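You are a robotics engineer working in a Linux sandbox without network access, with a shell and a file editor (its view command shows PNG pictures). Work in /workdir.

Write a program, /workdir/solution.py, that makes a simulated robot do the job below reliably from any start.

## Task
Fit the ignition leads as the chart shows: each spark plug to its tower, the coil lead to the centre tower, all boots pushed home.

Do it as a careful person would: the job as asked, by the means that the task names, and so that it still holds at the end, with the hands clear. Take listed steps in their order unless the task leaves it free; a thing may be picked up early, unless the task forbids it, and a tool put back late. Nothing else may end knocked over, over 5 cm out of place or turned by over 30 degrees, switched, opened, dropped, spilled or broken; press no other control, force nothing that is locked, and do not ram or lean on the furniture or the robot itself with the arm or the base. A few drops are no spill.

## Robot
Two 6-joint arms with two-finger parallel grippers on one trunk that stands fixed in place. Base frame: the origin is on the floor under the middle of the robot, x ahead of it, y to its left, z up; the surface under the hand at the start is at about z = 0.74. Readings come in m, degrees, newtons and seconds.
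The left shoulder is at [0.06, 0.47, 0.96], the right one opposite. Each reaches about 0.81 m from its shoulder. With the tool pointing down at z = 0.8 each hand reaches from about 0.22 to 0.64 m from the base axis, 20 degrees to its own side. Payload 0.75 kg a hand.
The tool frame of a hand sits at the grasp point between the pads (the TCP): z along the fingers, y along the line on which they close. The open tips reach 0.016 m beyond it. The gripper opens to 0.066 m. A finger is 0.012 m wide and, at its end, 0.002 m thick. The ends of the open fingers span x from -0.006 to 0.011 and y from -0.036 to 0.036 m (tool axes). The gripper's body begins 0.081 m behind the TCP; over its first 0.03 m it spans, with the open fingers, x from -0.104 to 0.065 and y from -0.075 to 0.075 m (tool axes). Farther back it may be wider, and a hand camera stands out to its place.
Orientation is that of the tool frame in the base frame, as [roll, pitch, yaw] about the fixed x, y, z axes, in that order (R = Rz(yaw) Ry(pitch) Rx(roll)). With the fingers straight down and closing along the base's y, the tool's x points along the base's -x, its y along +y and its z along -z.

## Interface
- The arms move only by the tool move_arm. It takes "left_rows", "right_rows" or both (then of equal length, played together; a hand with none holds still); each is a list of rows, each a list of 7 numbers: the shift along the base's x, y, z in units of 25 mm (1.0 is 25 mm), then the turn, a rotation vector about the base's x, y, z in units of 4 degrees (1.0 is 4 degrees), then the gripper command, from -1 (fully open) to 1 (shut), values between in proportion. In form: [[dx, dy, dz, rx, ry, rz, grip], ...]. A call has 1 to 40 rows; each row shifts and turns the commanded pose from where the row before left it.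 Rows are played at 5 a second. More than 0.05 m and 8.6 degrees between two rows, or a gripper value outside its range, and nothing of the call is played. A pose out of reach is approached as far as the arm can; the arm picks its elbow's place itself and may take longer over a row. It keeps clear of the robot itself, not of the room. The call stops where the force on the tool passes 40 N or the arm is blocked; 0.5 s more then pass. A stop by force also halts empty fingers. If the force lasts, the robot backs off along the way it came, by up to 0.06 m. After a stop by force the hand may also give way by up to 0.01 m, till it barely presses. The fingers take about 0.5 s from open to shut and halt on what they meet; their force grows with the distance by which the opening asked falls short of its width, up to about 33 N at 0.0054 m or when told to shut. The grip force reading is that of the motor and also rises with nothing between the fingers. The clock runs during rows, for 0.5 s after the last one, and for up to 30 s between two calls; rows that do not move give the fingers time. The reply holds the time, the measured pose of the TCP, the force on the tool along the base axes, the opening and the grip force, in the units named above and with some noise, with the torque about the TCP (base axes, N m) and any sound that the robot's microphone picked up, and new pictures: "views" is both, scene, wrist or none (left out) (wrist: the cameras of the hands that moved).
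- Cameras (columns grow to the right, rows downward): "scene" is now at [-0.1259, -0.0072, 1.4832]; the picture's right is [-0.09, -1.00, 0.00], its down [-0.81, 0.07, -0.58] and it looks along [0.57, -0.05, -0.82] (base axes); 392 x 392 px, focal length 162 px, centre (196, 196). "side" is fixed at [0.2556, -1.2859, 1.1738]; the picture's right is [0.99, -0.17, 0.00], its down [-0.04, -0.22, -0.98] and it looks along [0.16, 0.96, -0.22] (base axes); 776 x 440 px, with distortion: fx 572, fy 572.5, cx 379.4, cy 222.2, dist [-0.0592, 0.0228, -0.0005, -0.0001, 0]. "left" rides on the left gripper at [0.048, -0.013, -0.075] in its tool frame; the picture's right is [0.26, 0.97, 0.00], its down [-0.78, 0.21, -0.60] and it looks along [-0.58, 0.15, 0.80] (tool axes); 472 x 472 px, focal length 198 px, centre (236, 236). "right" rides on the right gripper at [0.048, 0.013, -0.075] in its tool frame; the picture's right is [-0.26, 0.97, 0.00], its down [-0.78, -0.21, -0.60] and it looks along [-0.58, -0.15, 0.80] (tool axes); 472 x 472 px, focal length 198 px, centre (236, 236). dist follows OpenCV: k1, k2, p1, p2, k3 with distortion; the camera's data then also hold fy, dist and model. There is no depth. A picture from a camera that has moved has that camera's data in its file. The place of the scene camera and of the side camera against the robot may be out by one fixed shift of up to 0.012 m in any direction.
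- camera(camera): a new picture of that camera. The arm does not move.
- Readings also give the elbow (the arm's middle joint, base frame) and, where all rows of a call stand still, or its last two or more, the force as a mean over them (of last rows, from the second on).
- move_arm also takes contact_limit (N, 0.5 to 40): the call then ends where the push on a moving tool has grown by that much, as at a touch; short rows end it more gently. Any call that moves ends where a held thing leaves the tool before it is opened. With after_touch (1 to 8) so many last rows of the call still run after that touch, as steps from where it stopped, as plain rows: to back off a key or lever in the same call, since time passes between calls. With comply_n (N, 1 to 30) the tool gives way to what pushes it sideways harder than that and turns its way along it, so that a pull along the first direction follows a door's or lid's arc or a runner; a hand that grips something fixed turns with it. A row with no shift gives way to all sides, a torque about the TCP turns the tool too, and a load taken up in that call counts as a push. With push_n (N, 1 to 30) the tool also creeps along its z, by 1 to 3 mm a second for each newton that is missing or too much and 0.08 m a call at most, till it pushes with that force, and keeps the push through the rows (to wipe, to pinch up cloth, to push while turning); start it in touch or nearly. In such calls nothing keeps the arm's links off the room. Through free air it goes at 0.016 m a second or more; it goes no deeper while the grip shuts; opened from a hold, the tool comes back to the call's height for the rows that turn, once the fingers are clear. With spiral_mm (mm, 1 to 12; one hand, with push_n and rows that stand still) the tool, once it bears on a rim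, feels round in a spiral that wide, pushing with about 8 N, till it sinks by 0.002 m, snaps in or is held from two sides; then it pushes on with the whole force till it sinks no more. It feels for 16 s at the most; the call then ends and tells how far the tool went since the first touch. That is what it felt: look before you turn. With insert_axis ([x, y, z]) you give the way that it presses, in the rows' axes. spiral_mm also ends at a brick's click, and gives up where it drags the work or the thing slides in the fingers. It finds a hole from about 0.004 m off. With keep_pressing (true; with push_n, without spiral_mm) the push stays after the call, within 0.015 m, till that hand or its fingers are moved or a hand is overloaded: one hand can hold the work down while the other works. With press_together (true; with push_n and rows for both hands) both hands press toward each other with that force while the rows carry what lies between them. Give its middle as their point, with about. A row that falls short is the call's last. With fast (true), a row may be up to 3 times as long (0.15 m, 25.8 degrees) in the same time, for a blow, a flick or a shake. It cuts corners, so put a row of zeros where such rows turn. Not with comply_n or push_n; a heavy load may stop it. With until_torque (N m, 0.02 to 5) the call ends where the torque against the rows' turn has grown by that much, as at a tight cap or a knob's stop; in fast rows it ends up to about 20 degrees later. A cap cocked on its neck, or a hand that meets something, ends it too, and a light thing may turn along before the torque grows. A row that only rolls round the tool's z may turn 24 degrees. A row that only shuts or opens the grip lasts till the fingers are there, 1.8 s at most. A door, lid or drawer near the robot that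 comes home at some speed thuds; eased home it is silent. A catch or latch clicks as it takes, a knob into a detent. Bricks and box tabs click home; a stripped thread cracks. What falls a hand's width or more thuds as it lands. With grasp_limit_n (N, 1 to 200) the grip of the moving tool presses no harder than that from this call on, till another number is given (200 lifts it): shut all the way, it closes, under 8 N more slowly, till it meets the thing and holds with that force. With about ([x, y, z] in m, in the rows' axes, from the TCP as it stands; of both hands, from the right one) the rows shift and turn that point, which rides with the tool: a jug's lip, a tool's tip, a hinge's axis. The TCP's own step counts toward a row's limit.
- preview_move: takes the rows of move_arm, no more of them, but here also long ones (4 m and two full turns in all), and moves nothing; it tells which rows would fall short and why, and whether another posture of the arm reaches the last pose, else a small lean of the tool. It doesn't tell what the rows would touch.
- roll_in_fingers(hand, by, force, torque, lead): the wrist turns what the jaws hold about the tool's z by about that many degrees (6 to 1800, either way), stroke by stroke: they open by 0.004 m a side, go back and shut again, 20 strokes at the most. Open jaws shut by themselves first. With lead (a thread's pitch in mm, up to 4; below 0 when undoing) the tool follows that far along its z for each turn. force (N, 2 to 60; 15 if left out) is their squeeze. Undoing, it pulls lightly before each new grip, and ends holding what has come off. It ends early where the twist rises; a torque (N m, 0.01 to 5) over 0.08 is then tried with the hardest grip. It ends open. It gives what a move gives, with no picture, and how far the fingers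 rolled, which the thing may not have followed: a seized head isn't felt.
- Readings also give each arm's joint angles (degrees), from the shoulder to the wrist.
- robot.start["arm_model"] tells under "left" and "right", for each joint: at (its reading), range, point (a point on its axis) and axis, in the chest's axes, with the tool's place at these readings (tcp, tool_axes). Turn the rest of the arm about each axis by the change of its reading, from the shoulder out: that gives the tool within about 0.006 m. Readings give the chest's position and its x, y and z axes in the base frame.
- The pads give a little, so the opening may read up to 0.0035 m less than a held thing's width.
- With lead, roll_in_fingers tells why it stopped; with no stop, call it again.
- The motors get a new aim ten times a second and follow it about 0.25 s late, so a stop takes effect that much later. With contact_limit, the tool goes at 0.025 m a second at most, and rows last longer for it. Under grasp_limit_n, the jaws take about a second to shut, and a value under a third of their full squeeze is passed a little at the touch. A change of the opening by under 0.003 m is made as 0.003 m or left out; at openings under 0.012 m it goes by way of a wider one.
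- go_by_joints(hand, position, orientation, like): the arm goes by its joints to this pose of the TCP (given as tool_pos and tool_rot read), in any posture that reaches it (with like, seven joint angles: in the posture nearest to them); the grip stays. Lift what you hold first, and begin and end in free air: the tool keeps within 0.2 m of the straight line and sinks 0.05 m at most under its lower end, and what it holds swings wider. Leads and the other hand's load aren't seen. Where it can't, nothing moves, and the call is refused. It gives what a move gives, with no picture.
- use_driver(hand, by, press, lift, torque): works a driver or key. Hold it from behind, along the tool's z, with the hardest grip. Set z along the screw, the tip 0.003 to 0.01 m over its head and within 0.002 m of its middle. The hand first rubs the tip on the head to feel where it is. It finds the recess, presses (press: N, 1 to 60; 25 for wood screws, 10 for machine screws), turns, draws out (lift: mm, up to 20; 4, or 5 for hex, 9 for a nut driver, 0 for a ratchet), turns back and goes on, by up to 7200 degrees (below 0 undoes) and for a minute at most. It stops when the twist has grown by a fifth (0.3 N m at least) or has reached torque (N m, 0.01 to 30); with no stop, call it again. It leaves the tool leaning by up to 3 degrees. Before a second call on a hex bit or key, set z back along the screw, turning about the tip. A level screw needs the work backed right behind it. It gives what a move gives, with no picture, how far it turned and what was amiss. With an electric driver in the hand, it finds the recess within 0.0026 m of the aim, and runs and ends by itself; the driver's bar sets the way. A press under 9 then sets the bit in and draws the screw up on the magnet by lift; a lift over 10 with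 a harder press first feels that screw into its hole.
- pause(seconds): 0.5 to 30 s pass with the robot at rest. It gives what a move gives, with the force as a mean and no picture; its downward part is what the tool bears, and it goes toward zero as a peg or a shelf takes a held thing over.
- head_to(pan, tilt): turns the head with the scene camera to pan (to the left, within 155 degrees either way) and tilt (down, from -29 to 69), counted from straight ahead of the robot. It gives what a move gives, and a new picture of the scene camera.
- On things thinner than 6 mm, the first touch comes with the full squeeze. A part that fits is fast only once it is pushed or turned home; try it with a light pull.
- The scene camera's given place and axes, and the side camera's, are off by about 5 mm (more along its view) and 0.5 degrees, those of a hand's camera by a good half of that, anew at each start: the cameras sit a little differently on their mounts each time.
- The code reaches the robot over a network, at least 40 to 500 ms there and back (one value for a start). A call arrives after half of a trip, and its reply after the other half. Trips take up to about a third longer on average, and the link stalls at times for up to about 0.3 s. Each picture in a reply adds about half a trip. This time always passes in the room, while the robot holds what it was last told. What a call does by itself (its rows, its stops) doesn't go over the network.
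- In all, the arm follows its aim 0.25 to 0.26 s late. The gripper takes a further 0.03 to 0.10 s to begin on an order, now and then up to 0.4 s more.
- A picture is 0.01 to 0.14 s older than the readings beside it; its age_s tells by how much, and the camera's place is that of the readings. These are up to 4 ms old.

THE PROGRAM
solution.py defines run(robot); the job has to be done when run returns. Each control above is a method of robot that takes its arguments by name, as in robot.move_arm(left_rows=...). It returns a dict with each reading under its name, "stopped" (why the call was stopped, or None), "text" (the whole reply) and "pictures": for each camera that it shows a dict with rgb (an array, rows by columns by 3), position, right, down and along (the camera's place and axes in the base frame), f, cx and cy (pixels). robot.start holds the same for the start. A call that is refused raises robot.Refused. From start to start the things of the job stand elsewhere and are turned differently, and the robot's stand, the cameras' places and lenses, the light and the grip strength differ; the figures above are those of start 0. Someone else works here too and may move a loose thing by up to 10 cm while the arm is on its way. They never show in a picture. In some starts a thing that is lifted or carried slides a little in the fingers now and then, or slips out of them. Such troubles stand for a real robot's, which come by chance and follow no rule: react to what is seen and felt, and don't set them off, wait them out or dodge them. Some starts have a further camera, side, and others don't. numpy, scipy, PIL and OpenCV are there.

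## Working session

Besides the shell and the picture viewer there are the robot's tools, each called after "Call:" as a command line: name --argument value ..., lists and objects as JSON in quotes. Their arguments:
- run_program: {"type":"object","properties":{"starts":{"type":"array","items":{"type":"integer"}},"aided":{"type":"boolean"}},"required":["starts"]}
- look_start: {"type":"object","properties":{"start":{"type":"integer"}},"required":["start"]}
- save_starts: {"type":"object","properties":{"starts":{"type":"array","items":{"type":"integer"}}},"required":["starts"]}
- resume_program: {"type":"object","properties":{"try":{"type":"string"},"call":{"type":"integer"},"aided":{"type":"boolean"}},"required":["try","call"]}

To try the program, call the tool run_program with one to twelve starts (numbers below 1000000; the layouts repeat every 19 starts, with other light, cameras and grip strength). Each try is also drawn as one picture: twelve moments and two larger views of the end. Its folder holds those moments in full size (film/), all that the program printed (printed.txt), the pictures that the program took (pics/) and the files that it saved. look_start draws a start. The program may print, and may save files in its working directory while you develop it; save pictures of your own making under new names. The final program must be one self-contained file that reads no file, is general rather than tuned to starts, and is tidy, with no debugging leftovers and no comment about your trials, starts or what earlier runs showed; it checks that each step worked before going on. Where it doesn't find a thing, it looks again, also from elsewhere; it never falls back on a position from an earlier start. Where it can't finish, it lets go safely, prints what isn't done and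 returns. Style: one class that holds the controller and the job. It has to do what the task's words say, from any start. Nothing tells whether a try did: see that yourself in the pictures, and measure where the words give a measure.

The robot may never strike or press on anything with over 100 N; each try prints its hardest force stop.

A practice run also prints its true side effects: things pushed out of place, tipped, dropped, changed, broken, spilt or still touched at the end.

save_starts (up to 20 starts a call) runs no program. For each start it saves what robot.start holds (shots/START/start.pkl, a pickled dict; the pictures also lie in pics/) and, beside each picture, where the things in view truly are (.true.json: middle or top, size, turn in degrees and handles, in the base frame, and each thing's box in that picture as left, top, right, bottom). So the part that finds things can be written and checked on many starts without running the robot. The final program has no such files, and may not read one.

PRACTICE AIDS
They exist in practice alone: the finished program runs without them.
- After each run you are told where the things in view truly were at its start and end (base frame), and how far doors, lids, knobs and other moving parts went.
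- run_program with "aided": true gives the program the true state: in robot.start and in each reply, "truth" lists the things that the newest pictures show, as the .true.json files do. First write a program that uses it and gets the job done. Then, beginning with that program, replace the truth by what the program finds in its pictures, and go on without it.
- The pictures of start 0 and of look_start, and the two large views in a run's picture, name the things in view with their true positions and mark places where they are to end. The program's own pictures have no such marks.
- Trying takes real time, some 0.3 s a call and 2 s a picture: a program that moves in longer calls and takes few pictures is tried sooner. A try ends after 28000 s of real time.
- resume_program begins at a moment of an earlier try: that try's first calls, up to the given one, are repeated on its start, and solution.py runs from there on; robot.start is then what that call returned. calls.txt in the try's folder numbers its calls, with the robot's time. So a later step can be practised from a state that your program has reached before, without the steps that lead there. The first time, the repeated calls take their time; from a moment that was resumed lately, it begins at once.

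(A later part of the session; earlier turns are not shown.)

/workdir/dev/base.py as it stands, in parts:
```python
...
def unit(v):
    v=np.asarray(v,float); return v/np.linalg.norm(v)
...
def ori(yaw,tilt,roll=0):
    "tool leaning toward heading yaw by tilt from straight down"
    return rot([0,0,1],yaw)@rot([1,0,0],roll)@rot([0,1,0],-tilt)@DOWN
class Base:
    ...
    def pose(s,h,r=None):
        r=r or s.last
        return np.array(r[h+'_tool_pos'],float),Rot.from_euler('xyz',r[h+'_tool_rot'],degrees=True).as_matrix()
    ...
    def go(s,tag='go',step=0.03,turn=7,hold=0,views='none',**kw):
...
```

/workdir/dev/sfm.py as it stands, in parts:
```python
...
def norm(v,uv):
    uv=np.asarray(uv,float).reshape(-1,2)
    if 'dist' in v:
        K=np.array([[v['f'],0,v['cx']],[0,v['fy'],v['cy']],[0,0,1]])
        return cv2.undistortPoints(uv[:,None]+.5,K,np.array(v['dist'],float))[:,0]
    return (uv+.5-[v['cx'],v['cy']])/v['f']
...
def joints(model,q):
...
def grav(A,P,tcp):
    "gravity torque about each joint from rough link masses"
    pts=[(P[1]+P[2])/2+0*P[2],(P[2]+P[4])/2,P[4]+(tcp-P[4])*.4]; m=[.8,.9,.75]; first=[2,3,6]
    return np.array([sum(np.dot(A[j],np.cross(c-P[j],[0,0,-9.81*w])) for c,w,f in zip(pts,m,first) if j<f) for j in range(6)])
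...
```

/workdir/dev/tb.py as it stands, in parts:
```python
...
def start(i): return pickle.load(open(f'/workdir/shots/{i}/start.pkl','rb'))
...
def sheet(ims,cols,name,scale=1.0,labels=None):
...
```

View /workdir/v/a.png

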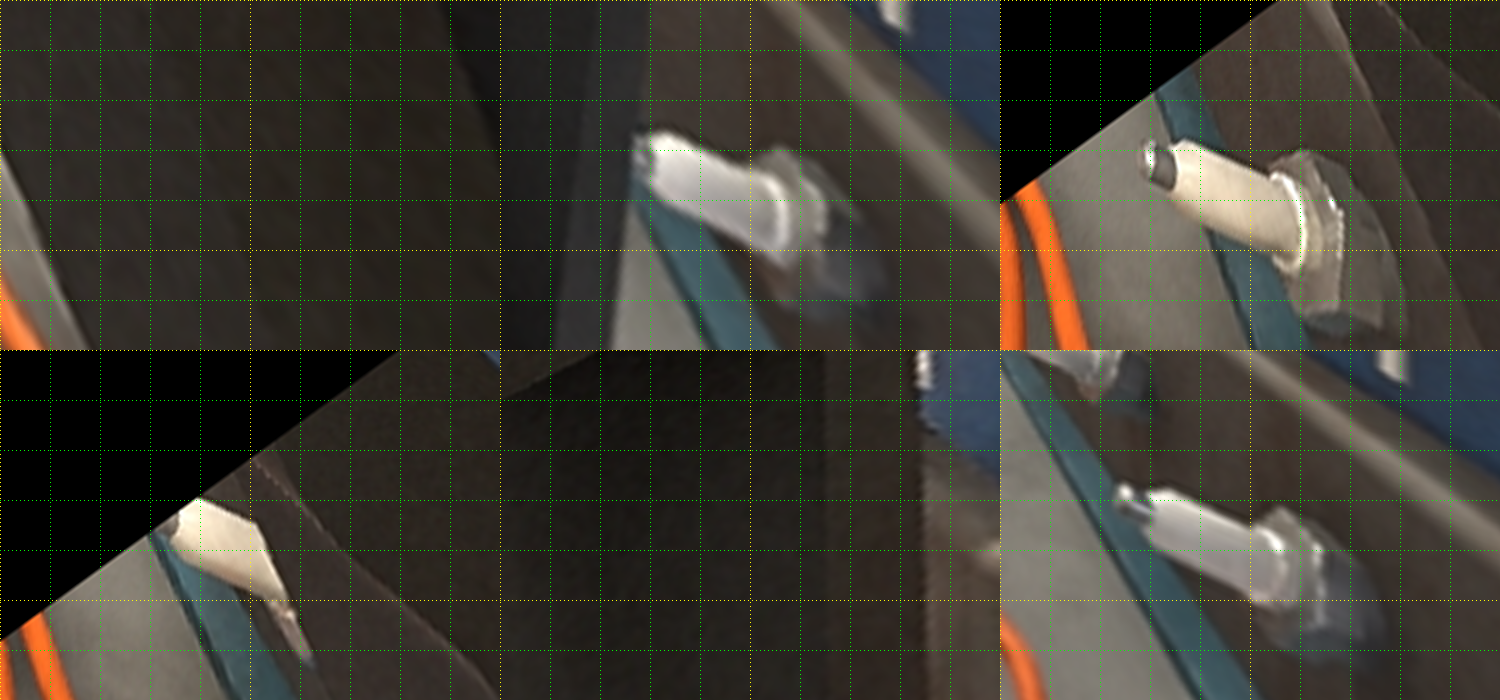

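```bash
cd /workdir/dev; cat > r9.py <<'EOF'
from sfm import *
from base import ori
import re
np.set_printoptions(precision=2,suppress=True,linewidth=190)
src=open('e2.py').read()
L=eval(re.search(r'L=(\[.*\])\n',src).group(1)); Rr=eval(re.search(r'Rr=(\[.*\])\n',src).group(1))
log=pickle.load(open('../runs/003_start4/log.pkl','rb'))
am=log[0][1]['arm_model']
for h,G in (('left',L),('right',Rr)):
    qp=np.array(log[1][1][h+'_joint angles'])[[0,1,3,4,5,6]]
    for (p,R),(t,r) in zip(G,log[2:]):
        q=r[h+'_joint angles']; A,P,tcp=joints(am[h],q); q=np.array(q)[[0,1,3,4,5,6]]
        pr=np.array(r[h+'_tool_pos']); Rr_=Rot.from_euler('xyz',r[h+'_tool_rot'],degrees=True).as_matrix()
        J=np.vstack([np.cross(A,pr-P).T,A.T])
        e=np.degrees(np.linalg.solve(J,np.r_[p-pr,Rot.from_matrix(R@Rr_.T).as_rotvec()]))
        tau=J.T@np.r_[r[h+'_force'],r[h+'_moment']]
        print(h[0],'mv',(q-qp).round().astype(int),'cmd-q',e,'tau',tau,'g',grav(A,P,tcp)[1:5].round(1),'fk',np.linalg.norm(tcp-pr).round(4)); qp=q
EOF
python3 r9.py
```

```text
l mv [ -3   4   2   1  -8 -24] cmd-q [ 0.14  1.43 -0.5  -0.86 -0.29  0.49] tau [ 0.53 -0.37 -0.1   0.22  0.14  0.  ] g [ 5.6  3.4 -0.   0. ] fk 0.0005
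l mv [ 10   8   5 -15 -30  18] cmd-q [ 0.3   1.76 -0.49 -1.42 -0.09  1.53] tau [-0.28 -0.75 -1.01 -0.14 -0.25  0.01] g [6.3 3.2 0.1 0.2] fk 0.0004
l mv [-13  -5  16  26 -13 -19] cmd-q [ 0.   -0.29 -0.68 -1.   -0.09  0.84] tau [ 0.18  0.63 -1.3   0.05 -0.75 -0.03] g [ 5.4  2.9 -0.   0.2] fk 0.0002
l mv [  8   6 -12  -7   3  14] cmd-q [ 0.35  1.44 -1.45 -0.83  0.44  0.84] tau [-0.03  0.31  2.2  -0.01  1.11  0.02] g [ 6.3  3.1 -0.   0.2] fk 0.0006
l mv [ 0  3  0  0 -4  0] cmd-q [ 0.25  1.55 -0.68 -0.63  0.07  0.48] tau [ 0.2  -1.09 -1.22  0.04 -0.36 -0.01] g [ 6.4  3.  -0.   0.2] fk 0.0003
l mv [ 0 -1 -1 -1  4  1] cmd-q [ 0.02 -0.91 -1.45 -0.54  0.66  0.26] tau [-0.11  2.07  1.64 -0.02  0.36  0.04] g [ 6.4  3.  -0.   0.2] fk 0.0003
l mv [ 0 -3 -2  0  5  0] cmd-q [ 0.03 -0.85 -1.38 -0.61  0.44  0.36] tau [-0.13  1.49  1.06 -0.03  0.14  0.03] g [ 6.3  3.2 -0.   0.2] fk 0.0006
l mv [ 0  1  1  0 -4  0] cmd-q [ 0.06  1.5  -0.35 -0.51 -0.2   0.35] tau [ 0.44 -1.47 -1.4   0.11 -0.35 -0.01] g [ 6.3  3.2 -0.   0.2] fk 0.0007
l mv [  5   9 -12   3   1   4] cmd-q [ 0.49  1.5  -1.58 -0.56  0.13  0.94] tau [-0.12  0.37  1.99 -0.12  1.11 -0.02] g [ 7.2  3.3 -0.   0.2] fk 0.0008
l mv [  6  -2   5 -31  20  51] cmd-q [-0.04 -0.25 -1.23  0.41  0.84  0.08] tau [ 0.19  0.48 -1.66 -0.1  -1.43  0.04] g [ 6.8  3.   0.2 -0. ] fk 0.0006
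l mv [-6 -2  4  2 10 31] cmd-q [-0.55 -0.63 -0.54  0.9   0.03 -0.16] tau [ 0.45  0.29 -1.84 -0.18 -1.51 -0.04] g [ 6.4  2.8  0.2 -0.1] fk 0.0007
l mv [-4  5 -2  0 11 25] cmd-q [-0.92  1.38 -1.33  0.88 -0.56 -0.12] tau [-0.33  0.45  2.06  0.24  1.03  0.  ] g [ 6.5  2.6  0.2 -0.2] fk 0.0005
l mv [-8  5 -7 -3  0 -7] cmd-q [-0.43  1.23 -0.8   0.7  -0.96  0.15] tau [-0.36  0.55  2.25  0.46  1.32  0.04] g [ 7.   2.7  0.2 -0.2] fk 0.0003
l mv [ -22  -22   16   26  -13 -162] cmd-q [ 0.76 -0.56 -0.34 -1.47 -1.11  1.64] tau [ 0.11  1.31  1.11  0.01  0.02 -0.  ] g [ 5.4  3.1 -0.  -0. ] fk 0.0002
l mv [  3   5   4  11 -16 -34] cmd-q [ 1.13  0.7   1.01 -1.29 -2.64  1.45] tau [-0.17 -1.14 -1.33  0.01 -0.3  -0.02] g [ 5.7  2.8 -0.1  0. ] fk 0.0006
l mv [ 19  26 -59  -8  57  68] cmd-q [ 0.7   1.27 -1.62 -0.58  0.34  0.25] tau [-0.39  1.41  2.67 -0.31  1.62 -0.04] g [ 8.3  3.3 -0.  -0.2] fk 0.0005
l mv [ 11 -18  16   0  -7  10] cmd-q [ 0.58 -1.39  0.28 -0.85 -0.39  0.54] tau [-0.42 -0.72 -2.55 -0.04 -1.59 -0.02] g [ 7.   3.4 -0.  -0.1] fk 0.0008
l mv [ -5 -19  26  -4 -17  24] cmd-q [-0.02 -0.71  0.36 -0.49 -0.43  0.37] tau [ 0.02 -0.15 -2.16  0.03 -1.31 -0.03] g [ 5.3  3.5 -0.  -0. ] fk 0.0005
r mv [ -5  16 -15   0  -2  -5] cmd-q [ 0.04  1.26 -1.33 -0.12 -0.09  0.07] tau [0.19 0.39 2.38 0.1  1.65 0.02] g [ 6.3  3.4 -0.  -0. ] fk 0.0003
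r mv [  0   2   5  -7 -16   3] cmd-q [ 0.23  1.11 -0.24 -0.19 -0.27  0.5 ] tau [-0.03 -0.81 -0.79 -0.04 -0.12 -0.01] g [6.4 3.4 0.1 0.1] fk 0.0006
r mv [ -7  -3  13   8 -14 -40] cmd-q [ 0.23 -1.41  0.22 -0.88 -0.44  0.65] tau [ 0.19 -0.32 -2.07  0.07 -1.11 -0.  ] g [ 5.9  3.2 -0.   0.1] fk 0.0005
r mv [  4  10 -22  -2  25  35] cmd-q [ 0.19  0.85 -1.02 -0.07  0.44  0.31] tau [-0.02  0.22  1.98 -0.04  1.35 -0.01] g [ 7.   3.4 -0.   0. ] fk 0.0004
r mv [ 1  0  6  0 -5  1] cmd-q [ 0.19 -0.74 -0.29  0.04  0.17  0.18] tau [-0.2  -0.16 -1.63 -0.13 -1.   -0.04] g [ 6.9  3.2 -0.  -0. ] fk 0.0003
r mv [-1  0 -6  0  5 -1] cmd-q [-0.26  0.84 -1.44 -0.    0.6  -0.26] tau [-0.03  1.04  2.31 -0.03  1.17  0.02] g [ 7.   3.3 -0.   0. ] fk 0.0006
r mv [-1  2 -8  0  6 -1] cmd-q [-0.21  0.67 -0.89  0.02  0.45 -0.31] tau [0.14 1.44 2.82 0.03 1.47 0.01] g [ 7.3  3.4 -0.   0. ] fk 0.0005
r mv [ 1  0  6  0 -5  1] cmd-q [ 0.05 -1.45  0.5  -0.07 -0.3   0.18] tau [-0.39 -0.01 -2.04 -0.19 -1.46 -0.01] g [ 7.2  3.3 -0.  -0. ] fk 0.0003
r mv [ -8  -5  11  21 -13 -17] cmd-q [-0.11 -1.46 -0.04  0.09  0.05 -0.35] tau [-0.05 -0.14 -2.18  0.27 -1.35 -0.03] g [ 6.7  3.3 -0.2  0. ] fk 0.0006
r mv [ 17 -10  20 -45 -12  61] cmd-q [ 0.14 -0.78 -0.15  0.12  0.28  0.15] tau [ 0.17  0.17 -1.67 -0.12 -1.19  0.03] g [5.5 2.9 0.1 0. ] fk 0.0004
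r mv [ 10   9 -12   3  19  45] cmd-q [-0.3   0.58 -0.69  1.06 -0.64 -0.28] tau [-0.28  0.51  2.01  0.19  1.03 -0.04] g [ 6.3  2.9  0.2 -0.1] fk 0.0004
r mv [  0  13 -14   2  17  26] cmd-q [-0.58  0.22 -0.14  0.81 -1.33  0.11] tau [-0.26  0.1   1.13  0.02  0.69 -0.03] g [ 7.2  2.7  0.2 -0.3] fk 0.0003
r mv [-9  0  5 -4 -6 -5] cmd-q [-0.45 -1.4  -0.08  0.67 -1.01 -0.44] tau [ 0.51 -0.01 -1.87 -0.12 -1.25  0.01] g [ 7.1  2.6  0.2 -0.3] fk 0.0003
r mv [ -25  -24   16   24  -15 -165] cmd-q [ 0.46 -0.82 -0.65 -1.05  0.01  0.77] tau [ 0.06  1.07  0.81 -0.02 -0.05 -0.01] g [ 5.5  3.  -0.  -0. ] fk 0.0002
r mv [  3   4   4  11 -16 -35] cmd-q [ 0.85  0.54  0.7  -1.4  -1.39  1.24] tau [-0.12 -0.97 -0.95  0.04 -0.16  0.01] g [ 5.7  2.8 -0.1  0.1] fk 0.0003
r mv [ 16  18 -50 -13  58  54] cmd-q [ 0.42  0.52 -0.73 -0.57  0.08  0.26] tau [-0.23  0.59  2.44 -0.12  1.63 -0.01] g [ 7.7  3.3  0.  -0.2] fk 0.0003
r mv [  8 -18  20   3 -11  18] cmd-q [ 0.49 -1.57  0.36 -0.19 -0.28  0.54] tau [-0.29  0.53 -1.46 -0.17 -1.32 -0.03] g [ 6.2  3.4 -0.  -0.1] fk 0.0003
r mv [ -6 -16  20  -3 -14  24] cmd-q [ 0.18 -0.73  0.22 -0.33 -0.38  0.65] tau [ 0.2  -0.12 -1.96  0.11 -1.11 -0.05] g [ 4.6  3.4 -0.  -0. ] fk 0.0002
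```

```bash
cd /workdir; cat >> dev/base.py <<'EOF'
def fk(model,q):
    R=np.eye(3); t=np.zeros(3); A=[];P=[]
    for k,j in enumerate((0,1,3,4,5,6)):
        a=unit(model['axis'][j]); p=np.array(model['point'][j])
        A.append(R@a); P.append(R@p+t+[0,0,.96])
        Q=Rot.from_rotvec(a*(q[k]-np.radians(model['at'][j]))).as_matrix()
        t=R@(p-Q@p)+t; R=R@Q
    p=R@np.array(model['tcp'])+t+[0,0,.96]; A=np.array(A)
    u,_,vt=np.linalg.svd(np.array(model['tool_axes']).T)
    return p,R@u@vt,np.vstack([np.cross(A,p-np.array(P)).T,A.T])
def ik(model,p,R,q):
    q=np.array(q,float)
    for _ in range(20):
        p1,R1,J=fk(model,q); q+=np.linalg.solve(J,np.r_[p-p1,Rot.from_matrix(R@R1.T).as_rotvec()])
    return q
EOF
cat > dev/e3.py <<'EOF'
import builtins
def run(robot):
    global print
    out=open('out.txt','w'); print=lambda *a: builtins.print(*a,file=out)
    b=Base(robot); am=robot.start['arm_model']; H=('left','right'); D=[]
    Q=lambda h: ik(am[h],*b.pose(h),np.radians(b.last[h+'_joint angles'])[[0,1,3,4,5,6]])
    try:
        b.go(left=([.36,.11,.9],ori(-10,15,-15)),right=([.44,-.22,.93],ori(0,0)))
        q0={h:ik(am[h],*b.cmd[h],Q(h)) for h in H}
        seq=list(np.arange(0,3.1,.25))+list(np.arange(3,-3.1,-.25))+list(np.arange(-3,.1,.25))+[0,0,3,0,-3,0,2,-1.6,1.2,-.8,.4,0]
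        for d in seq:
            qc={h:q0[h]+np.radians(d)*np.array([1,1,-1,1,1,1]) for h in H}
            b.go(**{h:fk(am[h],qc[h])[:2] for h in H})
            D.append({h:(d,qc[h],Q(h),b.last[h+'_force'],b.last[h+'_moment'],b.last['t']) for h in H})
    finally: pickle.dump(D,open('D.pkl','wb')); out.close()
EOF
cat dev/base.py dev/e3.py > solution.py
```

```text
(no output)
```

Call:
run_program --starts '[4]'

```text
start 4: the program ran to its end; ended at 55 s after 64 calls; force stops 0; side effects: none; picture: runs/004_start4/film.png
truly, at the start (base frame, m): plug lead middle [0.408, 0.13, 0.747]; plug boot middle [0.357, 0.395, 0.749], turned 9.0 degrees; tower boot middle [0.456, -0.127, 0.751], turned -178.0 degrees; plug lead middle [0.354, -0.013, 0.745]; plug boot middle [0.354, 0.257, 0.749], turned 0.0 degrees; tower boot middle [0.354, -0.275, 0.75], turned 180.0 degrees; plug lead middle [0.399, 0.095, 0.75]; plug boot middle [0.435, 0.362, 0.749], turned 172.0 degrees; tower boot middle [0.39, -0.167, 0.75], turned 180.0 degrees; plug lead middle [0.428, 0.005, 0.745]; plug boot middle [0.45, 0.273, 0.749], turned -3.0 degrees; tower boot middle [0.4, -0.255, 0.75], turned 178.0 degrees; coil lead middle [0.44, -0.405, 0.753]; tower boot middle [0.354, -0.363, 0.75], turned 89.0 degrees
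truly, at the end (base frame, m): plug lead middle [0.408, 0.13, 0.747]; plug boot middle [0.357, 0.395, 0.749], turned 9.0 degrees; tower boot middle [0.456, -0.127, 0.751], turned -178.0 degrees; plug lead middle [0.354, -0.013, 0.745]; plug boot middle [0.354, 0.257, 0.749], turned 0.0 degrees; tower boot middle [0.354, -0.275, 0.75], turned 180.0 degrees; plug lead middle [0.399, 0.095, 0.75]; plug boot middle [0.435, 0.362, 0.749], turned 172.0 degrees; tower boot middle [0.39, -0.167, 0.75], turned 180.0 degrees; plug lead middle [0.428, 0.005, 0.745]; plug boot middle [0.45, 0.273, 0.749], turned -3.0 degrees; tower boot middle [0.4, -0.255, 0.75], turned 178.0 degrees; coil lead middle [0.44, -0.405, 0.753]; tower boot middle [0.354, -0.363, 0.75], turned 89.0 degrees; firing order chart middle [0.778, -0.27, 0.873], turned -91.0 degrees
```

```bash
cd /workdir/dev; python3 -c "import matplotlib" ; cat > r10.py <<'EOF'
import pickle,numpy as np,glob,cv2
from tb import sheet
D=pickle.load(open(sorted(glob.glob('../runs/*/D.pkl'))[-1],'rb'))
ims=[]
for h in ('left','right'):
    qc=np.degrees([d[h][1] for d in D]); q=np.degrees([d[h][2] for d in D]); 
    for j in range(6):
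        im=np.full((400,400,3),255,np.uint8)
        for k in range(-3,4): im[200-k*55,:]=200; im[:,200+k*55]=200
        pts=np.c_[200+(qc[:,j]-qc[0,j])*55,200-(q[:,j]-qc[0,j])*55].astype(np.int32)
        cv2.polylines(im,[pts[:51]],False,(0,0,255))
        for k,p in enumerate(pts): cv2.circle(im,tuple(map(int,p)),2,(0,0,255) if k<51 else (255,0,0),-1)
        ims.append(im)
sheet(ims,4,'a',.9,labels=[h+str(j) for h in 'LR' for j in range(6)])
EOF
python3 r10.py
```

```text
Traceback (most recent call last):
  File "<string>", line 1, in <module>
    import matplotlib
ModuleNotFoundError: No module named 'matplotlib'
```

View /workdir/v/a.png

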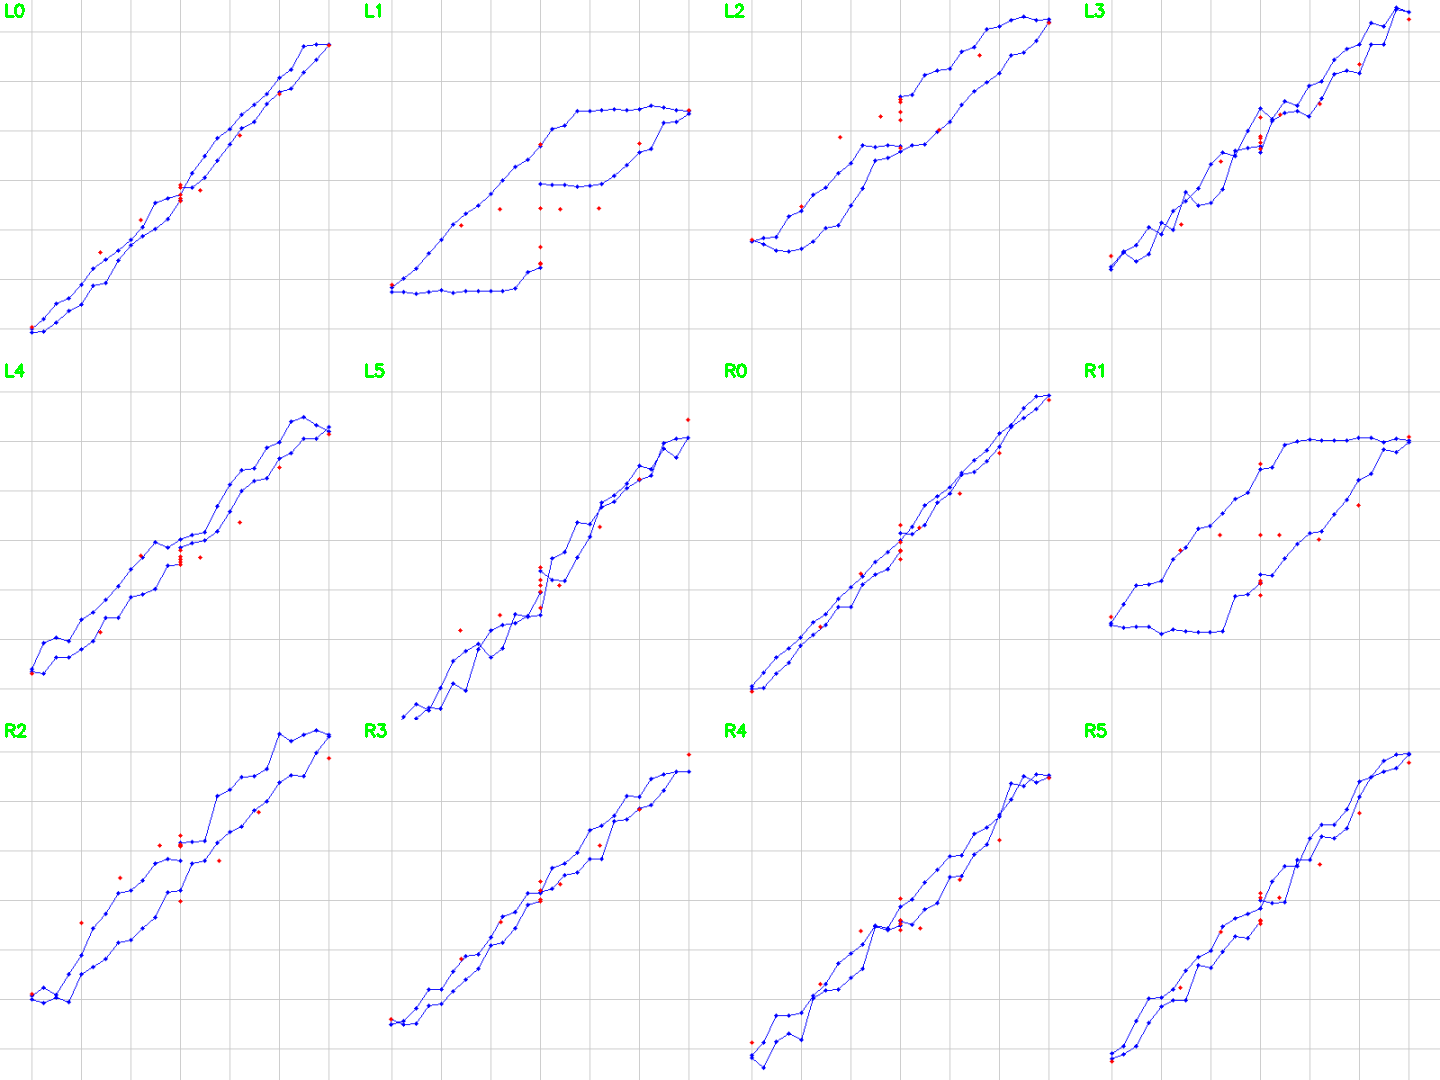

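```bash
cd /workdir
mkdir -p src; cat > src/a_head.py <<'EOF'
"""Fits the ignition leads of a bench engine: plugs to towers as its chart shows, the coil lead to the centre."""
from itertools import combinations, permutations, product
from types import SimpleNamespace as Record

import cv2
import numpy as np
from numpy.linalg import norm
from scipy import ndimage
from scipy.optimize import least_squares
from scipy.spatial import cKDTree
from scipy.spatial.transform import Rotation

HANDS = ("left", "right")
SIDE = {"left": 1.0, "right": -1.0}
X, Y, Z = np.eye(3)

# The robot. Lengths are in metres and angles in degrees, but joint values are in radians.
JOINTS = [0, 1, 3, 4, 5, 6]
JOINT_PLAY = np.radians([0.12, 1.1, 0.45, 0.12, 0.25, 0.12])  # half the band in which friction holds a joint
FULL_OPENING = 0.066
POINTING_DOWN = np.diag([-1.0, 1.0, -1.0])
EOF
cat > src/b_geom.py <<'EOF'


# ---------------------------------------------------------------------------------------------- geometry

def unit(v):
    v = np.asarray(v, float)
    return v / np.maximum(norm(v, axis=-1, keepdims=True), 1e-12)


def spin(vector):
    """The rotation matrix of a rotation vector."""
    return cv2.Rodrigues(np.asarray(vector, float))[0]


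def spin_between(start, end):
    """The rotation vector that takes one orientation to another."""
    return Rotation.from_matrix(end @ start.T).as_rotvec()


def turn(axis, degrees):
    return spin(unit(axis) * np.radians(degrees))


def angle(a, b):
    return np.degrees(np.arccos(np.clip(unit(a) @ unit(b), -1, 1)))


def leaning(heading, tilt, roll=0.0):
    """The tool's orientation when it points down, tilted toward a heading and rolled about that heading."""
    return turn(Z, heading) @ turn(X, roll) @ turn(Y, -tilt) @ POINTING_DOWN


def frame_along(axis):
    """Columns: the axis, the level direction to its left, and the upward direction across it."""
    left = np.cross(Z, axis)
    left = unit(left) if norm(left) > 1e-6 else Y
    return np.column_stack([axis, left, np.cross(axis, left)])


def between(start, end, share):
    """The pose at a share of the way from one pose to another."""
    return start[0] + share * (end[0] - start[0]), spin(share * spin_between(start[1], end[1])) @ start[1]


# -------------------------------------------------------------------------------------------- kinematics

def forward(arm, q):
    """The tool's place and orientation at joint angles q, and the arm's Jacobian."""
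    R, shift, axes, points = np.eye(3), np.zeros(3), [], []
    for axis, point, change in zip(arm.axes, arm.points, q - arm.rest):
        axes.append(R @ axis)
        points.append(R @ point + shift)
        step = spin(axis * change)
        shift = shift + R @ (point - step @ point)
        R = R @ step
    place = R @ arm.tool[0] + shift
    return place, R @ arm.tool[1], np.vstack([np.cross(axes, place - np.array(points)).T, np.transpose(axes)])


def inverse(arm, pose, q):
    """The joint angles near q that give a pose, or None where the arm cannot take it."""
    for _ in range(40):
        place, R, jacobian = forward(arm, q)
        error = np.r_[pose[0] - place, spin_between(R, pose[1])]
        if norm(error) < 1e-5:
            return q if np.all((q > arm.limits[:, 0]) & (q < arm.limits[:, 1])) else None
        step = np.linalg.solve(jacobian.T @ jacobian + 1e-7 * np.eye(6), jacobian.T @ error)
        q = q + step * min(1.0, 0.4 / np.abs(step).max())
    return None


def camera_pose(arm, view, errors):
    """Where a hand's camera truly was, given the errors of the six joint readings and of the camera's mount."""
    read, true = forward(arm, view.q), forward(arm, view.q + errors[:6])
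    twist = true[1] @ read[1].T
    place = view.read_place + view.read_axes @ errors[6:9]
    return true[0] + twist @ (place - read[0]), twist @ view.read_axes @ spin(errors[9:])


# ----------------------------------------------------------------------------------------------- cameras

def project(view, points):
    """Pixel places (column, row) of points; those behind the camera land far outside the picture."""
    local = (points - view.place) @ view.axes
    depth = local[..., 2:]
    return np.where(depth > 0.005, local[..., :2] / np.maximum(depth, 0.005) * view.f + view.centre, -1e4)


def sight_lines(view, pixels):
    """Unit directions of pixels in the camera's own axes."""
    flat = (np.asarray(pixels, float) - view.centre) / view.f
    return unit(np.concatenate([flat, np.ones_like(flat[..., :1])], -1))


def rays(view, pixels):
    return sight_lines(view, pixels) @ view.axes.T


def sample(image, pixels):
    """The image's values at fractional pixels, zero outside it."""
    flat = np.asarray(pixels, np.float32).reshape(-1, 2)
    padded = np.zeros((-(-max(len(flat), 1) // 1024) * 1024, 2), np.float32)
    padded[:len(flat)] = flat
    values = cv2.remap(image, padded.reshape(-1, 1024, 2), None, cv2.INTER_LINEAR)
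    return values.reshape(-1, *image.shape[2:])[:len(flat)].reshape(*np.shape(pixels)[:-1], *image.shape[2:])


def meeting_points(start_a, along_a, start_b, along_b):
    """Where pairs of rays pass closest, how far apart they pass, and the lesser distance along them."""
    cosine, gap = (along_a * along_b).sum(-1), start_b - start_a
    on_a, on_b = (gap * along_a).sum(-1), (gap * along_b).sum(-1)
    spread = np.maximum(1 - cosine ** 2, 1e-9)
    reach_a, reach_b = (on_a - cosine * on_b) / spread, (cosine * on_a - on_b) / spread
    a, b = start_a + reach_a[..., None] * along_a, start_b + reach_b[..., None] * along_b
    return (a + b) / 2, norm(a - b, axis=-1), np.minimum(reach_a, reach_b)


def epipolar_errors(gap, along_a, along_b):
    """By what angle pairs of rays, which start a gap apart, fail to meet."""
    normal_a, normal_b = np.cross(gap, along_a), np.cross(gap, along_b)
    return (normal_a * along_b).sum(-1) / np.sqrt((normal_a ** 2 + normal_b ** 2).sum(-1) + 1e-12)


def find_features(view):
    grey = cv2.cvtColor(view.rgb, cv2.COLOR_RGB2GRAY)
    free = cv2.erode(view.free, np.ones((9, 9))).astype(np.uint8)
    points, descriptions = cv2.SIFT_create(1500, contrastThreshold=0.01).detectAndCompute(grey, free)
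    if len(points) < 2:
        return np.zeros((0, 3)), np.zeros((0, 128))
    pixels = np.array([point.pt for point in points]) - 0.25
    return sight_lines(view, pixels), np.sqrt(descriptions / descriptions.sum(1, keepdims=True))


def match_features(a, b, tolerance):
    """Sight lines of the features that two views share, as far as their present poses allow within an angle."""
    (lines_a, looks_a), (lines_b, looks_b) = a.features, b.features
    if min(len(lines_a), len(lines_b)) < 2 or norm(b.place - a.place) < 0.025:
        return np.zeros((0, 3)), np.zeros((0, 3))
    distance = 2 - 2 * looks_a @ looks_b.T
    best, nearest = distance.argmin(1), np.partition(distance, 1, axis=1)
    good = (nearest[:, 0] < 0.55 * nearest[:, 1]) & (distance.argmin(0)[best] == np.arange(len(best)))
    errors = epipolar_errors(b.place - a.place, lines_a @ a.axes.T, lines_b[best] @ b.axes.T)
    good &= np.abs(errors) < np.radians(tolerance)
    return lines_a[good], lines_b[best[good]]
EOF
cat > src/m_motion.py <<'EOF'


class Setback(Exception):
    """A step did not work as it should."""


class LeadFitter:
    """The controller of both arms, and the job."""

    def __init__(self, robot):
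        self.robot = robot
        self.reading = robot.start
        self.arms = {hand: self.make_arm(hand) for hand in HANDS}
        self.table = 0.74

    # ------------------------------------------------------------------------------------------- moving

    def make_arm(self, hand):
        model, chest = self.reading["arm_model"][hand], np.array(self.reading["chest position"])
        arm = Record(
            axes=unit(np.array(model["axis"])[JOINTS]), points=np.array(model["point"])[JOINTS] + chest,
            rest=np.radians(model["at"])[JOINTS], limits=np.radians(np.array(model["range"])[JOINTS] + [3, -3]),
            tool=(np.array(model["tcp"]) + chest, Rotation.from_matrix(np.transpose(model["tool_axes"])).as_matrix()),
            errors=np.zeros(12), grip=-1.0, way=np.zeros(6), bias=np.zeros(6))
        arm.q = self.read_joints(hand, arm)
        arm.goal, arm.command = arm.q.copy(), forward(arm, arm.q)[:2]
        return arm

    def read_joints(self, hand, arm):
        """The joint readings, sharpened by the finer reading of the tool's place."""
        q = np.radians(self.reading[hand + "_joint angles"])[JOINTS]
        place, _, jacobian = forward(arm, q)
        linear = jacobian[:3]
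        gain = linear.T @ np.linalg.inv(linear @ linear.T + 0.02 * np.eye(3))
        return q + gain @ (self.reading[hand + "_tool_pos"] - place)

    def note(self, reply):
        self.reading = reply
        for hand, arm in self.arms.items():
            arm.q = self.read_joints(hand, arm)
        return reply

    def pose(self, hand):
        """The tool's true place and orientation."""
        arm = self.arms[hand]
        return forward(arm, arm.q + arm.errors[:6])[:2]

    def opening(self, hand):
        return self.reading[hand + "_opening"]

    def solve(self, hand, pose, near=None):
        """The joint readings at which the tool truly has a pose, or None."""
        arm = self.arms[hand]
        q = inverse(arm, pose, (arm.q if near is None else near) + arm.errors[:6])
        return None if q is None else q - arm.errors[:6]

    def joint_path(self, hand, poses, step):
        """Joint readings along straight lines through poses, row by row."""
        last, q, path = self.pose(hand), self.arms[hand].q, []
        for pose in poses:
            span = max(norm(pose[0] - last[0]) / step, norm(spin_between(last[1], pose[1])) / np.radians(6))
            count = max(1, int(np.ceil(span)))
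            for k in range(1, count + 1):
                q = self.solve(hand, between(last, pose, k / count), q)
                if q is None:
                    raise Setback(f"the {hand} hand cannot reach {np.round(pose[0], 2)}")
                path.append(q)
            last = pose
        return path

    def play(self, commands, rest=0, **options):
        """Sends joint commands (a list for each hand that moves) as rows, followed by rows that stand still."""
        count = max(map(len, commands.values()))
        rows = {hand: [] for hand in commands}
        for k in range(count):
            ends = {hand: forward(self.arms[hand], qs[min(k, len(qs) - 1)])[:2] for hand, qs in commands.items()}
            steps = {hand: np.r_[(end[0] - self.arms[hand].command[0]) / 0.025,
                                 np.degrees(spin_between(self.arms[hand].command[1], end[1])) / 4]
                     for hand, end in ends.items()}
            parts = int(max(max(norm(step[:3]), norm(step[3:])) for step in steps.values()) / 1.98) + 1
            for hand, step in steps.items():
                rows[hand] += [[*map(float, step / parts), self.arms[hand].grip]] * parts
                self.arms[hand].command = ends[hand]
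        for hand in rows:
            rows[hand] += [[0.0] * 6 + [self.arms[hand].grip]] * rest
        total = len(next(iter(rows.values())))
        for first in range(0, total, 40):
            self.note(self.robot.move_arm(**{hand + "_rows": part[first:first + 40] for hand, part in rows.items()},
                                          **options))
            if self.reading["stopped"]:
                for hand in rows:
                    arm = self.arms[hand]
                    arm.command, arm.goal = forward(arm, arm.q)[:2], arm.q.copy()
                    arm.way, arm.bias = np.zeros(6), np.zeros(6)
                raise Setback(f"a move was stopped: {self.reading['stopped']}")

    def follow(self, paths, rest=0):
        """Runs along joint paths, with each command leading its joint by the friction that holds it back."""
        commands = {}
        for hand, path in paths.items():
            arm, last, commands[hand] = self.arms[hand], self.arms[hand].q, []
            for q in path:
                moved = np.abs(q - last) > np.radians(0.04)
                arm.way = np.where(moved, np.sign(q - last), arm.way)
                last = np.where(moved, q, last)
                commands[hand].append(q + arm.bias + arm.way * JOINT_PLAY)
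            arm.goal = path[-1]
        self.play(commands, rest)
        for hand in paths:
            arm = self.arms[hand]
            arm.bias += np.clip(arm.goal - arm.q, -0.02, 0.02)

    def move(self, step=0.03, rest=0, **routes):
        """Takes each named hand through its list of true poses."""
        self.follow({hand: self.joint_path(hand, poses, step) for hand, poses in routes.items()}, rest)

    def settle(self, hand, pose, tolerance=0.0007):
        """Corrects the tool's pose till it is within a tolerance, and tells whether it got there."""
        for _ in range(6):
            place, R = self.pose(hand)
            if norm(pose[0] - place) < tolerance and norm(spin_between(R, pose[1])) < np.radians(1):
                return True
            self.move(**{hand: [pose]})
        return norm(pose[0] - self.pose(hand)[0]) < 2 * tolerance

    def set_fingers(self, **openings):
        """Opens each named hand to a width; zero shuts it with the whole force."""
        for hand, width in openings.items():
            self.arms[hand].grip = float(np.clip(1 - 2 * width / FULL_OPENING, -1, 1))
        self.note(self.robot.move_arm(**{hand + "_rows": [[0.0] * 6 + [self.arms[hand].grip]] * 2 for hand in openings}))

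    # ------------------------------------------------------------------------------------------ looking

    def look(self, hand):
        """A picture from a hand's camera, with its true pose."""
        reply = self.robot.camera(camera=hand)
        self.note(reply)
        picture = reply["pictures"][hand]
        axes = np.column_stack([picture["right"], picture["down"], picture["along"]])
        view = Record(hand=hand, q=self.arms[hand].q, opening=self.opening(hand), rgb=picture["rgb"], f=picture["f"],
                      centre=np.array([picture["cx"], picture["cy"]]) - 0.5, features=None,
                      read_place=np.array(picture["position"]), read_axes=Rotation.from_matrix(axes).as_matrix())
        self.place_view(view)
        return view

    def place_view(self, view):
        arm = self.arms[view.hand]
        view.place, view.axes = camera_pose(arm, view, arm.errors)
        view.tool = forward(arm, view.q + arm.errors[:6])[:2]
        view.free = clear_of_fingers(view)

    def calibrate(self, views):
        """Finds the errors of the joint readings and camera mounts that make the views agree, and the table's height."""
        for view in views:
            view.features = view.features or find_features(view)
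        spread = np.tile(np.r_[[0.05] * 6, [0.003] * 3, [0.005] * 3], 2)
        errors = np.concatenate([self.arms[hand].errors for hand in HANDS])
        for tolerance, scales in ((12, (12, 4, 1.5)), (0.8, (0.4,)))[int(errors.any()):]:
            pairs = [(i, j, *match_features(views[i], views[j], tolerance))
                     for i, j in combinations(range(len(views)), 2)]
            pairs = [pair for pair in pairs if len(pair[2]) >= 8]
            if len(pairs) < len(views):
                raise Setback("the pictures have too little in common to calibrate the arms")
            first, second = (np.concatenate([np.full(len(pair[2]), pair[k]) for pair in pairs]) for k in (0, 1))
            lines_a, lines_b = (np.concatenate([pair[k] for pair in pairs]) for k in (2, 3))

            def matched_rays(trial):
                poses = [camera_pose(self.arms[v.hand], v, trial.reshape(2, 12)[HANDS.index(v.hand)]) for v in views]
                places, axes = map(np.array, zip(*poses))
                return (places[first], np.einsum("nij,nj->ni", axes[first], lines_a),
                        places[second], np.einsum("nij,nj->ni", axes[second], lines_b))

            def misses(trial, scale):
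                start_a, along_a, start_b, along_b = matched_rays(trial)
                pixels = epipolar_errors(start_b - start_a, along_a, along_b) * views[0].f
                return np.r_[np.sign(pixels) * np.sqrt(np.log1p((pixels / scale) ** 2)), trial / spread]

            for scale in scales:
                errors = least_squares(misses, errors, x_scale=spread, args=(scale,), max_nfev=12, ftol=1e-5).x
            for hand, own in zip(HANDS, errors.reshape(2, 12)):
                self.arms[hand].errors = own
            for view in views:
                self.place_view(view)
        start_a, along_a, start_b, along_b = matched_rays(errors)
        points, apart, reach = meeting_points(start_a, along_a, start_b, along_b)
        sure = (apart < 0.0006) & (reach > 0.05) & (reach < 0.45) & ((along_a * along_b).sum(1) < 0.97)
        heights = points[sure & (np.abs(points[:, 2] - self.table) < 0.03), 2]
        for width in (0.01, 0.003, 0.0015, 0.001, 0.001, 0.001):
            self.table = np.average(heights, weights=np.exp(-0.5 * ((heights - self.table) / width) ** 2) + 1e-12)
        return points[sure]

    def tour(self):
        """Looks over the bench from above with both hands, in postures varied enough to calibrate the arms."""
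        views = []
        for x, y, height, heading, tilt, roll in (
                (0.33, 0.17, 0.30, -15, 5, 0), (0.38, 0.14, 0.24, -15, -12, -8), (0.33, 0.14, 0.20, -10, 15, -10),
                (0.32, 0.20, 0.21, 35, 10, 0), (0.37, 0.30, 0.19, 20, -10, 10), (0.42, 0.36, 0.22, -15, -12, 0),
                (0.40, 0.38, 0.20, -65, 10, 0), (0.30, 0.30, 0.22, -30, 15, 0)):
            self.move(rest=1, **{hand: [(np.array([x, y * side, self.table + height]),
                                         leaning(heading * side, tilt, roll * side))] for hand, side in SIDE.items()})
            views += [self.look(hand) for hand in HANDS]
        return views
EOF
cat > src/c_tmp.py <<'EOF'


def clear_of_fingers(view):
    m = np.ones((472, 472), np.float32)
    P = np.array([[0,172],[180,170],[180,200],[110,420],[95,472],[0,472]]), np.array([[295,205],[310,205],[472,270],[472,472],[335,472],[315,350]])
    for p in P: cv2.fillPoly(m, [p.astype(np.int32)], 0)
    m[450:] = 0
    m = cv2.erode(m, np.ones((21, 21)))
    return m if view.hand == 'left' else np.ascontiguousarray(m[:, ::-1])
EOF
cat > dev/dbg.py <<'EOF'


import pickle, time, traceback, builtins
np.set_printoptions(precision=4, suppress=True, linewidth=170)
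_out = None
def log(*a):
    global _out
    if _out is None: _out = open('log.txt', 'w')
    builtins.print(*a, file=_out, flush=True)
class Dbg(LeadFitter):
    def __init__(s, robot):
        s.shots = []; s.data = {}; s.truths = [robot.start.get('truth')]
        super().__init__(robot)
    def note(s, r):
        super().note(r)
        t = r.get('text', '')
        extra = [l for l in t.split('\n') if not any(l.startswith(k) for k in ('t:', 'left_', 'right_', 'left joints', 'right joints', 'chest', 'head pan', 'truth'))]
        if any(extra) or r.get('stopped'): log('   [reply]', r.get('t'), r.get('stopped'), [e[:200] for e in extra if e])
        return r
    def look(s, hand):
        v = super().look(hand); v.n = len(s.shots); v.t = s.reading.get('t'); v.truth = s.reading.get('truth'); s.shots.append(v); return v
    def err(s, tag, h, pose):
        p, R = s.pose(h)
        log(f"{s.reading['t']:6.1f}", tag, h, 'err', ((p - pose[0]) * 1000).round(1), np.degrees(spin_between(pose[1], R)).round(1), 'F', s.reading[h + '_force'], 'open', s.opening(h))
    def dump(s):
        keep = ('hand q opening rgb f centre read_place read_axes place axes tool n t truth').split()
        pickle.dump(dict(views=[{k: getattr(v, k) for k in keep} for v in s.shots], arms={h: vars(a) for h, a in s.arms.items()}, table=s.table, data=s.data, start={k: v for k, v in s.robot.start.items() if k != 'pictures'}), open('dump.pkl', 'wb'))
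def run(robot):
    s = Dbg(robot)
    try: experiment(s)
    except Exception: log(traceback.format_exc()); builtins.print(traceback.format_exc()[-600:])
    finally: s.dump()
EOF
cat > dev/build.sh <<'EOF'
#!/bin/bash
# build.sh [experiment file]: dev build with logging; without an argument the final build
cd /workdir
cat src/*.py > dev/prog.py
if [ -n "$1" ]; then cat dev/prog.py dev/dbg.py dev/$1 > solution.py; else cp dev/prog.py solution.py; fi
python3 -m py_compile solution.py && rm -rf __pycache__
EOF
chmod +x dev/build.sh
cat > dev/x1.py <<'EOF'
def experiment(s):
    V = s.tour(); t = time.time()
    s.calibrate(V); log('calib', time.time() - t, s.table, [np.r_[np.degrees(a.errors[:6]), a.errors[6:9]*1000, np.degrees(a.errors[9:])].round(2) for a in s.arms.values()])
    for w in (.044, .022, 0):
        s.set_fingers(left=w, right=w); log(w, s.opening('left'), s.opening('right')); s.look('left'); s.look('right')
    s.set_fingers(left=.066, right=.03)
    L = (np.array([.36, .16, 1.0]), leaning(-90, 55))
    s.move(left=[L], right=[(np.array([.36, -.2, 1.0]), leaning(0, 0))])
    for hd, tl in ((0, 0), (90, 0), (-90, 0), (45, 0), (90,60), (-90,-35)):
        P = (np.array([.36, -.08, .95]), leaning(hd, tl))
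        if s.solve('right', P) is None: log('skip', hd, tl); continue
        s.move(right=[P], rest=1); v = s.look('left'); s.data[v.n] = s.pose('right')
    s.move(left=[(np.array([.36, .3, 1.0]), leaning(0, 0))], right=[(np.array([.36, -.2, 1.0]), leaning(0, 0))])
    rng = np.random.default_rng(0)
    for k in range(6):
        P = (np.array([.36, -.22, .93]) + rng.uniform(-.05, .05, 3), leaning(rng.uniform(-90, 0), 25))
        for i in range(4): s.move(right=[P]); s.err(i, 'right', P)
EOF
dev/build.sh x1.py
```

```text
(no output)
```

Call:
run_program --starts '[4]'

```text
start 4: the program ran to its end; ended at 2 s after 2 calls; force stops 0; side effects: none; picture: runs/005_start4/film.png
truly, at the start (base frame, m): plug lead middle [0.408, 0.13, 0.747]; plug boot middle [0.357, 0.395, 0.749], turned 9.0 degrees; tower boot middle [0.456, -0.127, 0.751], turned -178.0 degrees; plug lead middle [0.354, -0.013, 0.745]; plug boot middle [0.354, 0.257, 0.749], turned 0.0 degrees; tower boot middle [0.354, -0.275, 0.75], turned 180.0 degrees; plug lead middle [0.399, 0.095, 0.75]; plug boot middle [0.435, 0.362, 0.749], turned 172.0 degrees; tower boot middle [0.39, -0.167, 0.75], turned 180.0 degrees; plug lead middle [0.428, 0.005, 0.745]; plug boot middle [0.45, 0.273, 0.749], turned -3.0 degrees; tower boot middle [0.4, -0.255, 0.75], turned 178.0 degrees; coil lead middle [0.44, -0.405, 0.753]; tower boot middle [0.354, -0.363, 0.75], turned 89.0 degrees
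truly, at the end (base frame, m): plug lead middle [0.408, 0.13, 0.747]; plug boot middle [0.357, 0.395, 0.749], turned 9.0 degrees; tower boot middle [0.456, -0.127, 0.751], turned -178.0 degrees; plug lead middle [0.354, -0.013, 0.745]; plug boot middle [0.354, 0.257, 0.749], turned 0.0 degrees; tower boot middle [0.354, -0.275, 0.75], turned 180.0 degrees; plug lead middle [0.399, 0.095, 0.75]; plug boot middle [0.435, 0.362, 0.749], turned 172.0 degrees; tower boot middle [0.39, -0.167, 0.75], turned 180.0 degrees; plug lead middle [0.428, 0.005, 0.745]; plug boot middle [0.45, 0.273, 0.749], turned -3.0 degrees; tower boot middle [0.4, -0.255, 0.75], turned 178.0 degrees; coil lead middle [0.44, -0.405, 0.753]; tower boot middle [0.354, -0.363, 0.75], turned 89.0 degrees
look(hand); v.n = len(s.shots); v.t = s.reading.get('t'); v.truth = s.reading.get('truth'); s.shots.append(v); return v
  File "solution.py", line 311, in look
    self.note(reply)
    ~~~~~~~~~^^^^^^^
  File "solution.py", line 391, in note
    super().note(r)
    ~~~~~~~~~~~~^^^
  File "solution.py", line 214, in note
    arm.q = self.read_joints(hand, arm)
            ~~~~~~~~~~~~~~~~^^^^^^^^^^^
  File "solution.py", line 205, in read_joints
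    q = np.radians(self.reading[hand + "_joint angles"])[JOINTS]
                   ~~~~~~~~~~~~^^^^^^^^^^^^^^^^^^^^^^^^
KeyError: 'left_joint angles'
```

```bash
cd /workdir; cat $(ls -d runs/* | tail -1)/log.txt
```

```text
Traceback (most recent call last):
  File "solution.py", line 406, in run
    try: experiment(s)
         ~~~~~~~~~~^^^
  File "solution.py", line 410, in experiment
    V = s.tour(); t = time.time()
  File "solution.py", line 375, in tour
    views += [self.look(hand) for hand in HANDS]
              ~~~~~~~~~^^^^^^
  File "solution.py", line 397, in look
    v = super().look(hand); v.n = len(s.shots); v.t = s.reading.get('t'); v.truth = s.reading.get('truth'); s.shots.append(v); return v
  File "solution.py", line 311, in look
    self.note(reply)
    ~~~~~~~~~^^^^^^^
  File "solution.py", line 391, in note
    super().note(r)
    ~~~~~~~~~~~~^^^
  File "solution.py", line 214, in note
    arm.q = self.read_joints(hand, arm)
            ~~~~~~~~~~~~~~~~^^^^^^^^^^^
  File "solution.py", line 205, in read_joints
    q = np.radians(self.reading[hand + "_joint angles"])[JOINTS]
                   ~~~~~~~~~~~~^^^^^^^^^^^^^^^^^^^^^^^^
KeyError: 'left_joint angles'
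```

```bash
cd /workdir; python3 - <<'EOF'
import re
p='src/m_motion.py'; s=open(p).read()
a=s.index('    def look(self, hand):'); b=s.index('    def place_view')
s=s[:a]+'''    def look(self, *hands):
        """Pictures from the cameras of the named hands at rest, with their true poses."""
        self.stand_still(hands, views="wrist")
        views = []
        for hand in hands:
            picture = self.reading["pictures"][hand]
            axes = Rotation.from_matrix(np.column_stack([picture["right"], picture["down"], picture["along"]]))
            views.append(Record(hand=hand, q=self.arms[hand].q, opening=self.opening(hand), rgb=picture["rgb"],
                                f=picture["f"], centre=np.array([picture["cx"], picture["cy"]]) - 0.5, features=None,
                                read_place=np.array(picture["position"]), read_axes=axes.as_matrix()))
            self.place_view(views[-1])
        return views

'''+s[b:]
s=s.replace('''        self.note(self.robot.move_arm(**{hand + "_rows": [[0.0] * 6 + [self.arms[hand].grip]] * 2 for hand in openings}))
''','''        self.stand_still(openings, rows=2)

    def stand_still(self, hands, rows=1, **options):
        still = {hand + "_rows": [[0.0] * 6 + [self.arms[hand].grip]] * rows for hand in hands}
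        self.note(self.robot.move_arm(**still, **options))
''')
s=s.replace("views += [self.look(hand) for hand in HANDS]","views += self.look(*HANDS)").replace("self.move(rest=1, **{hand: [(np.array([x, y * side, self.table + height]),\n                                         leaning","self.move(**{hand: [(np.array([x, y * side, self.table + height]),\n                                 leaning")
open(p,'w').write(s)
p='dev/dbg.py'; s=open(p).read()
a=s.index('    def look(s'); b=s.index('    def err(')
s=s[:a]+'''    def look(s, *hands):
        V = super().look(*hands)
        for v in V: v.n = len(s.shots); v.t = s.reading.get('t'); v.truth = s.reading.get('truth'); s.shots.append(v)
        return V
'''+s[b:]
open(p,'w').write(s)
EOF
sed -i "s/v = s.look('left');/v = s.look('left')[0];/; s/s.look('left'); s.look('right')/s.look(*HANDS)/" dev/x1.py; dev/build.sh x1.py
```

```text
(no output)
```

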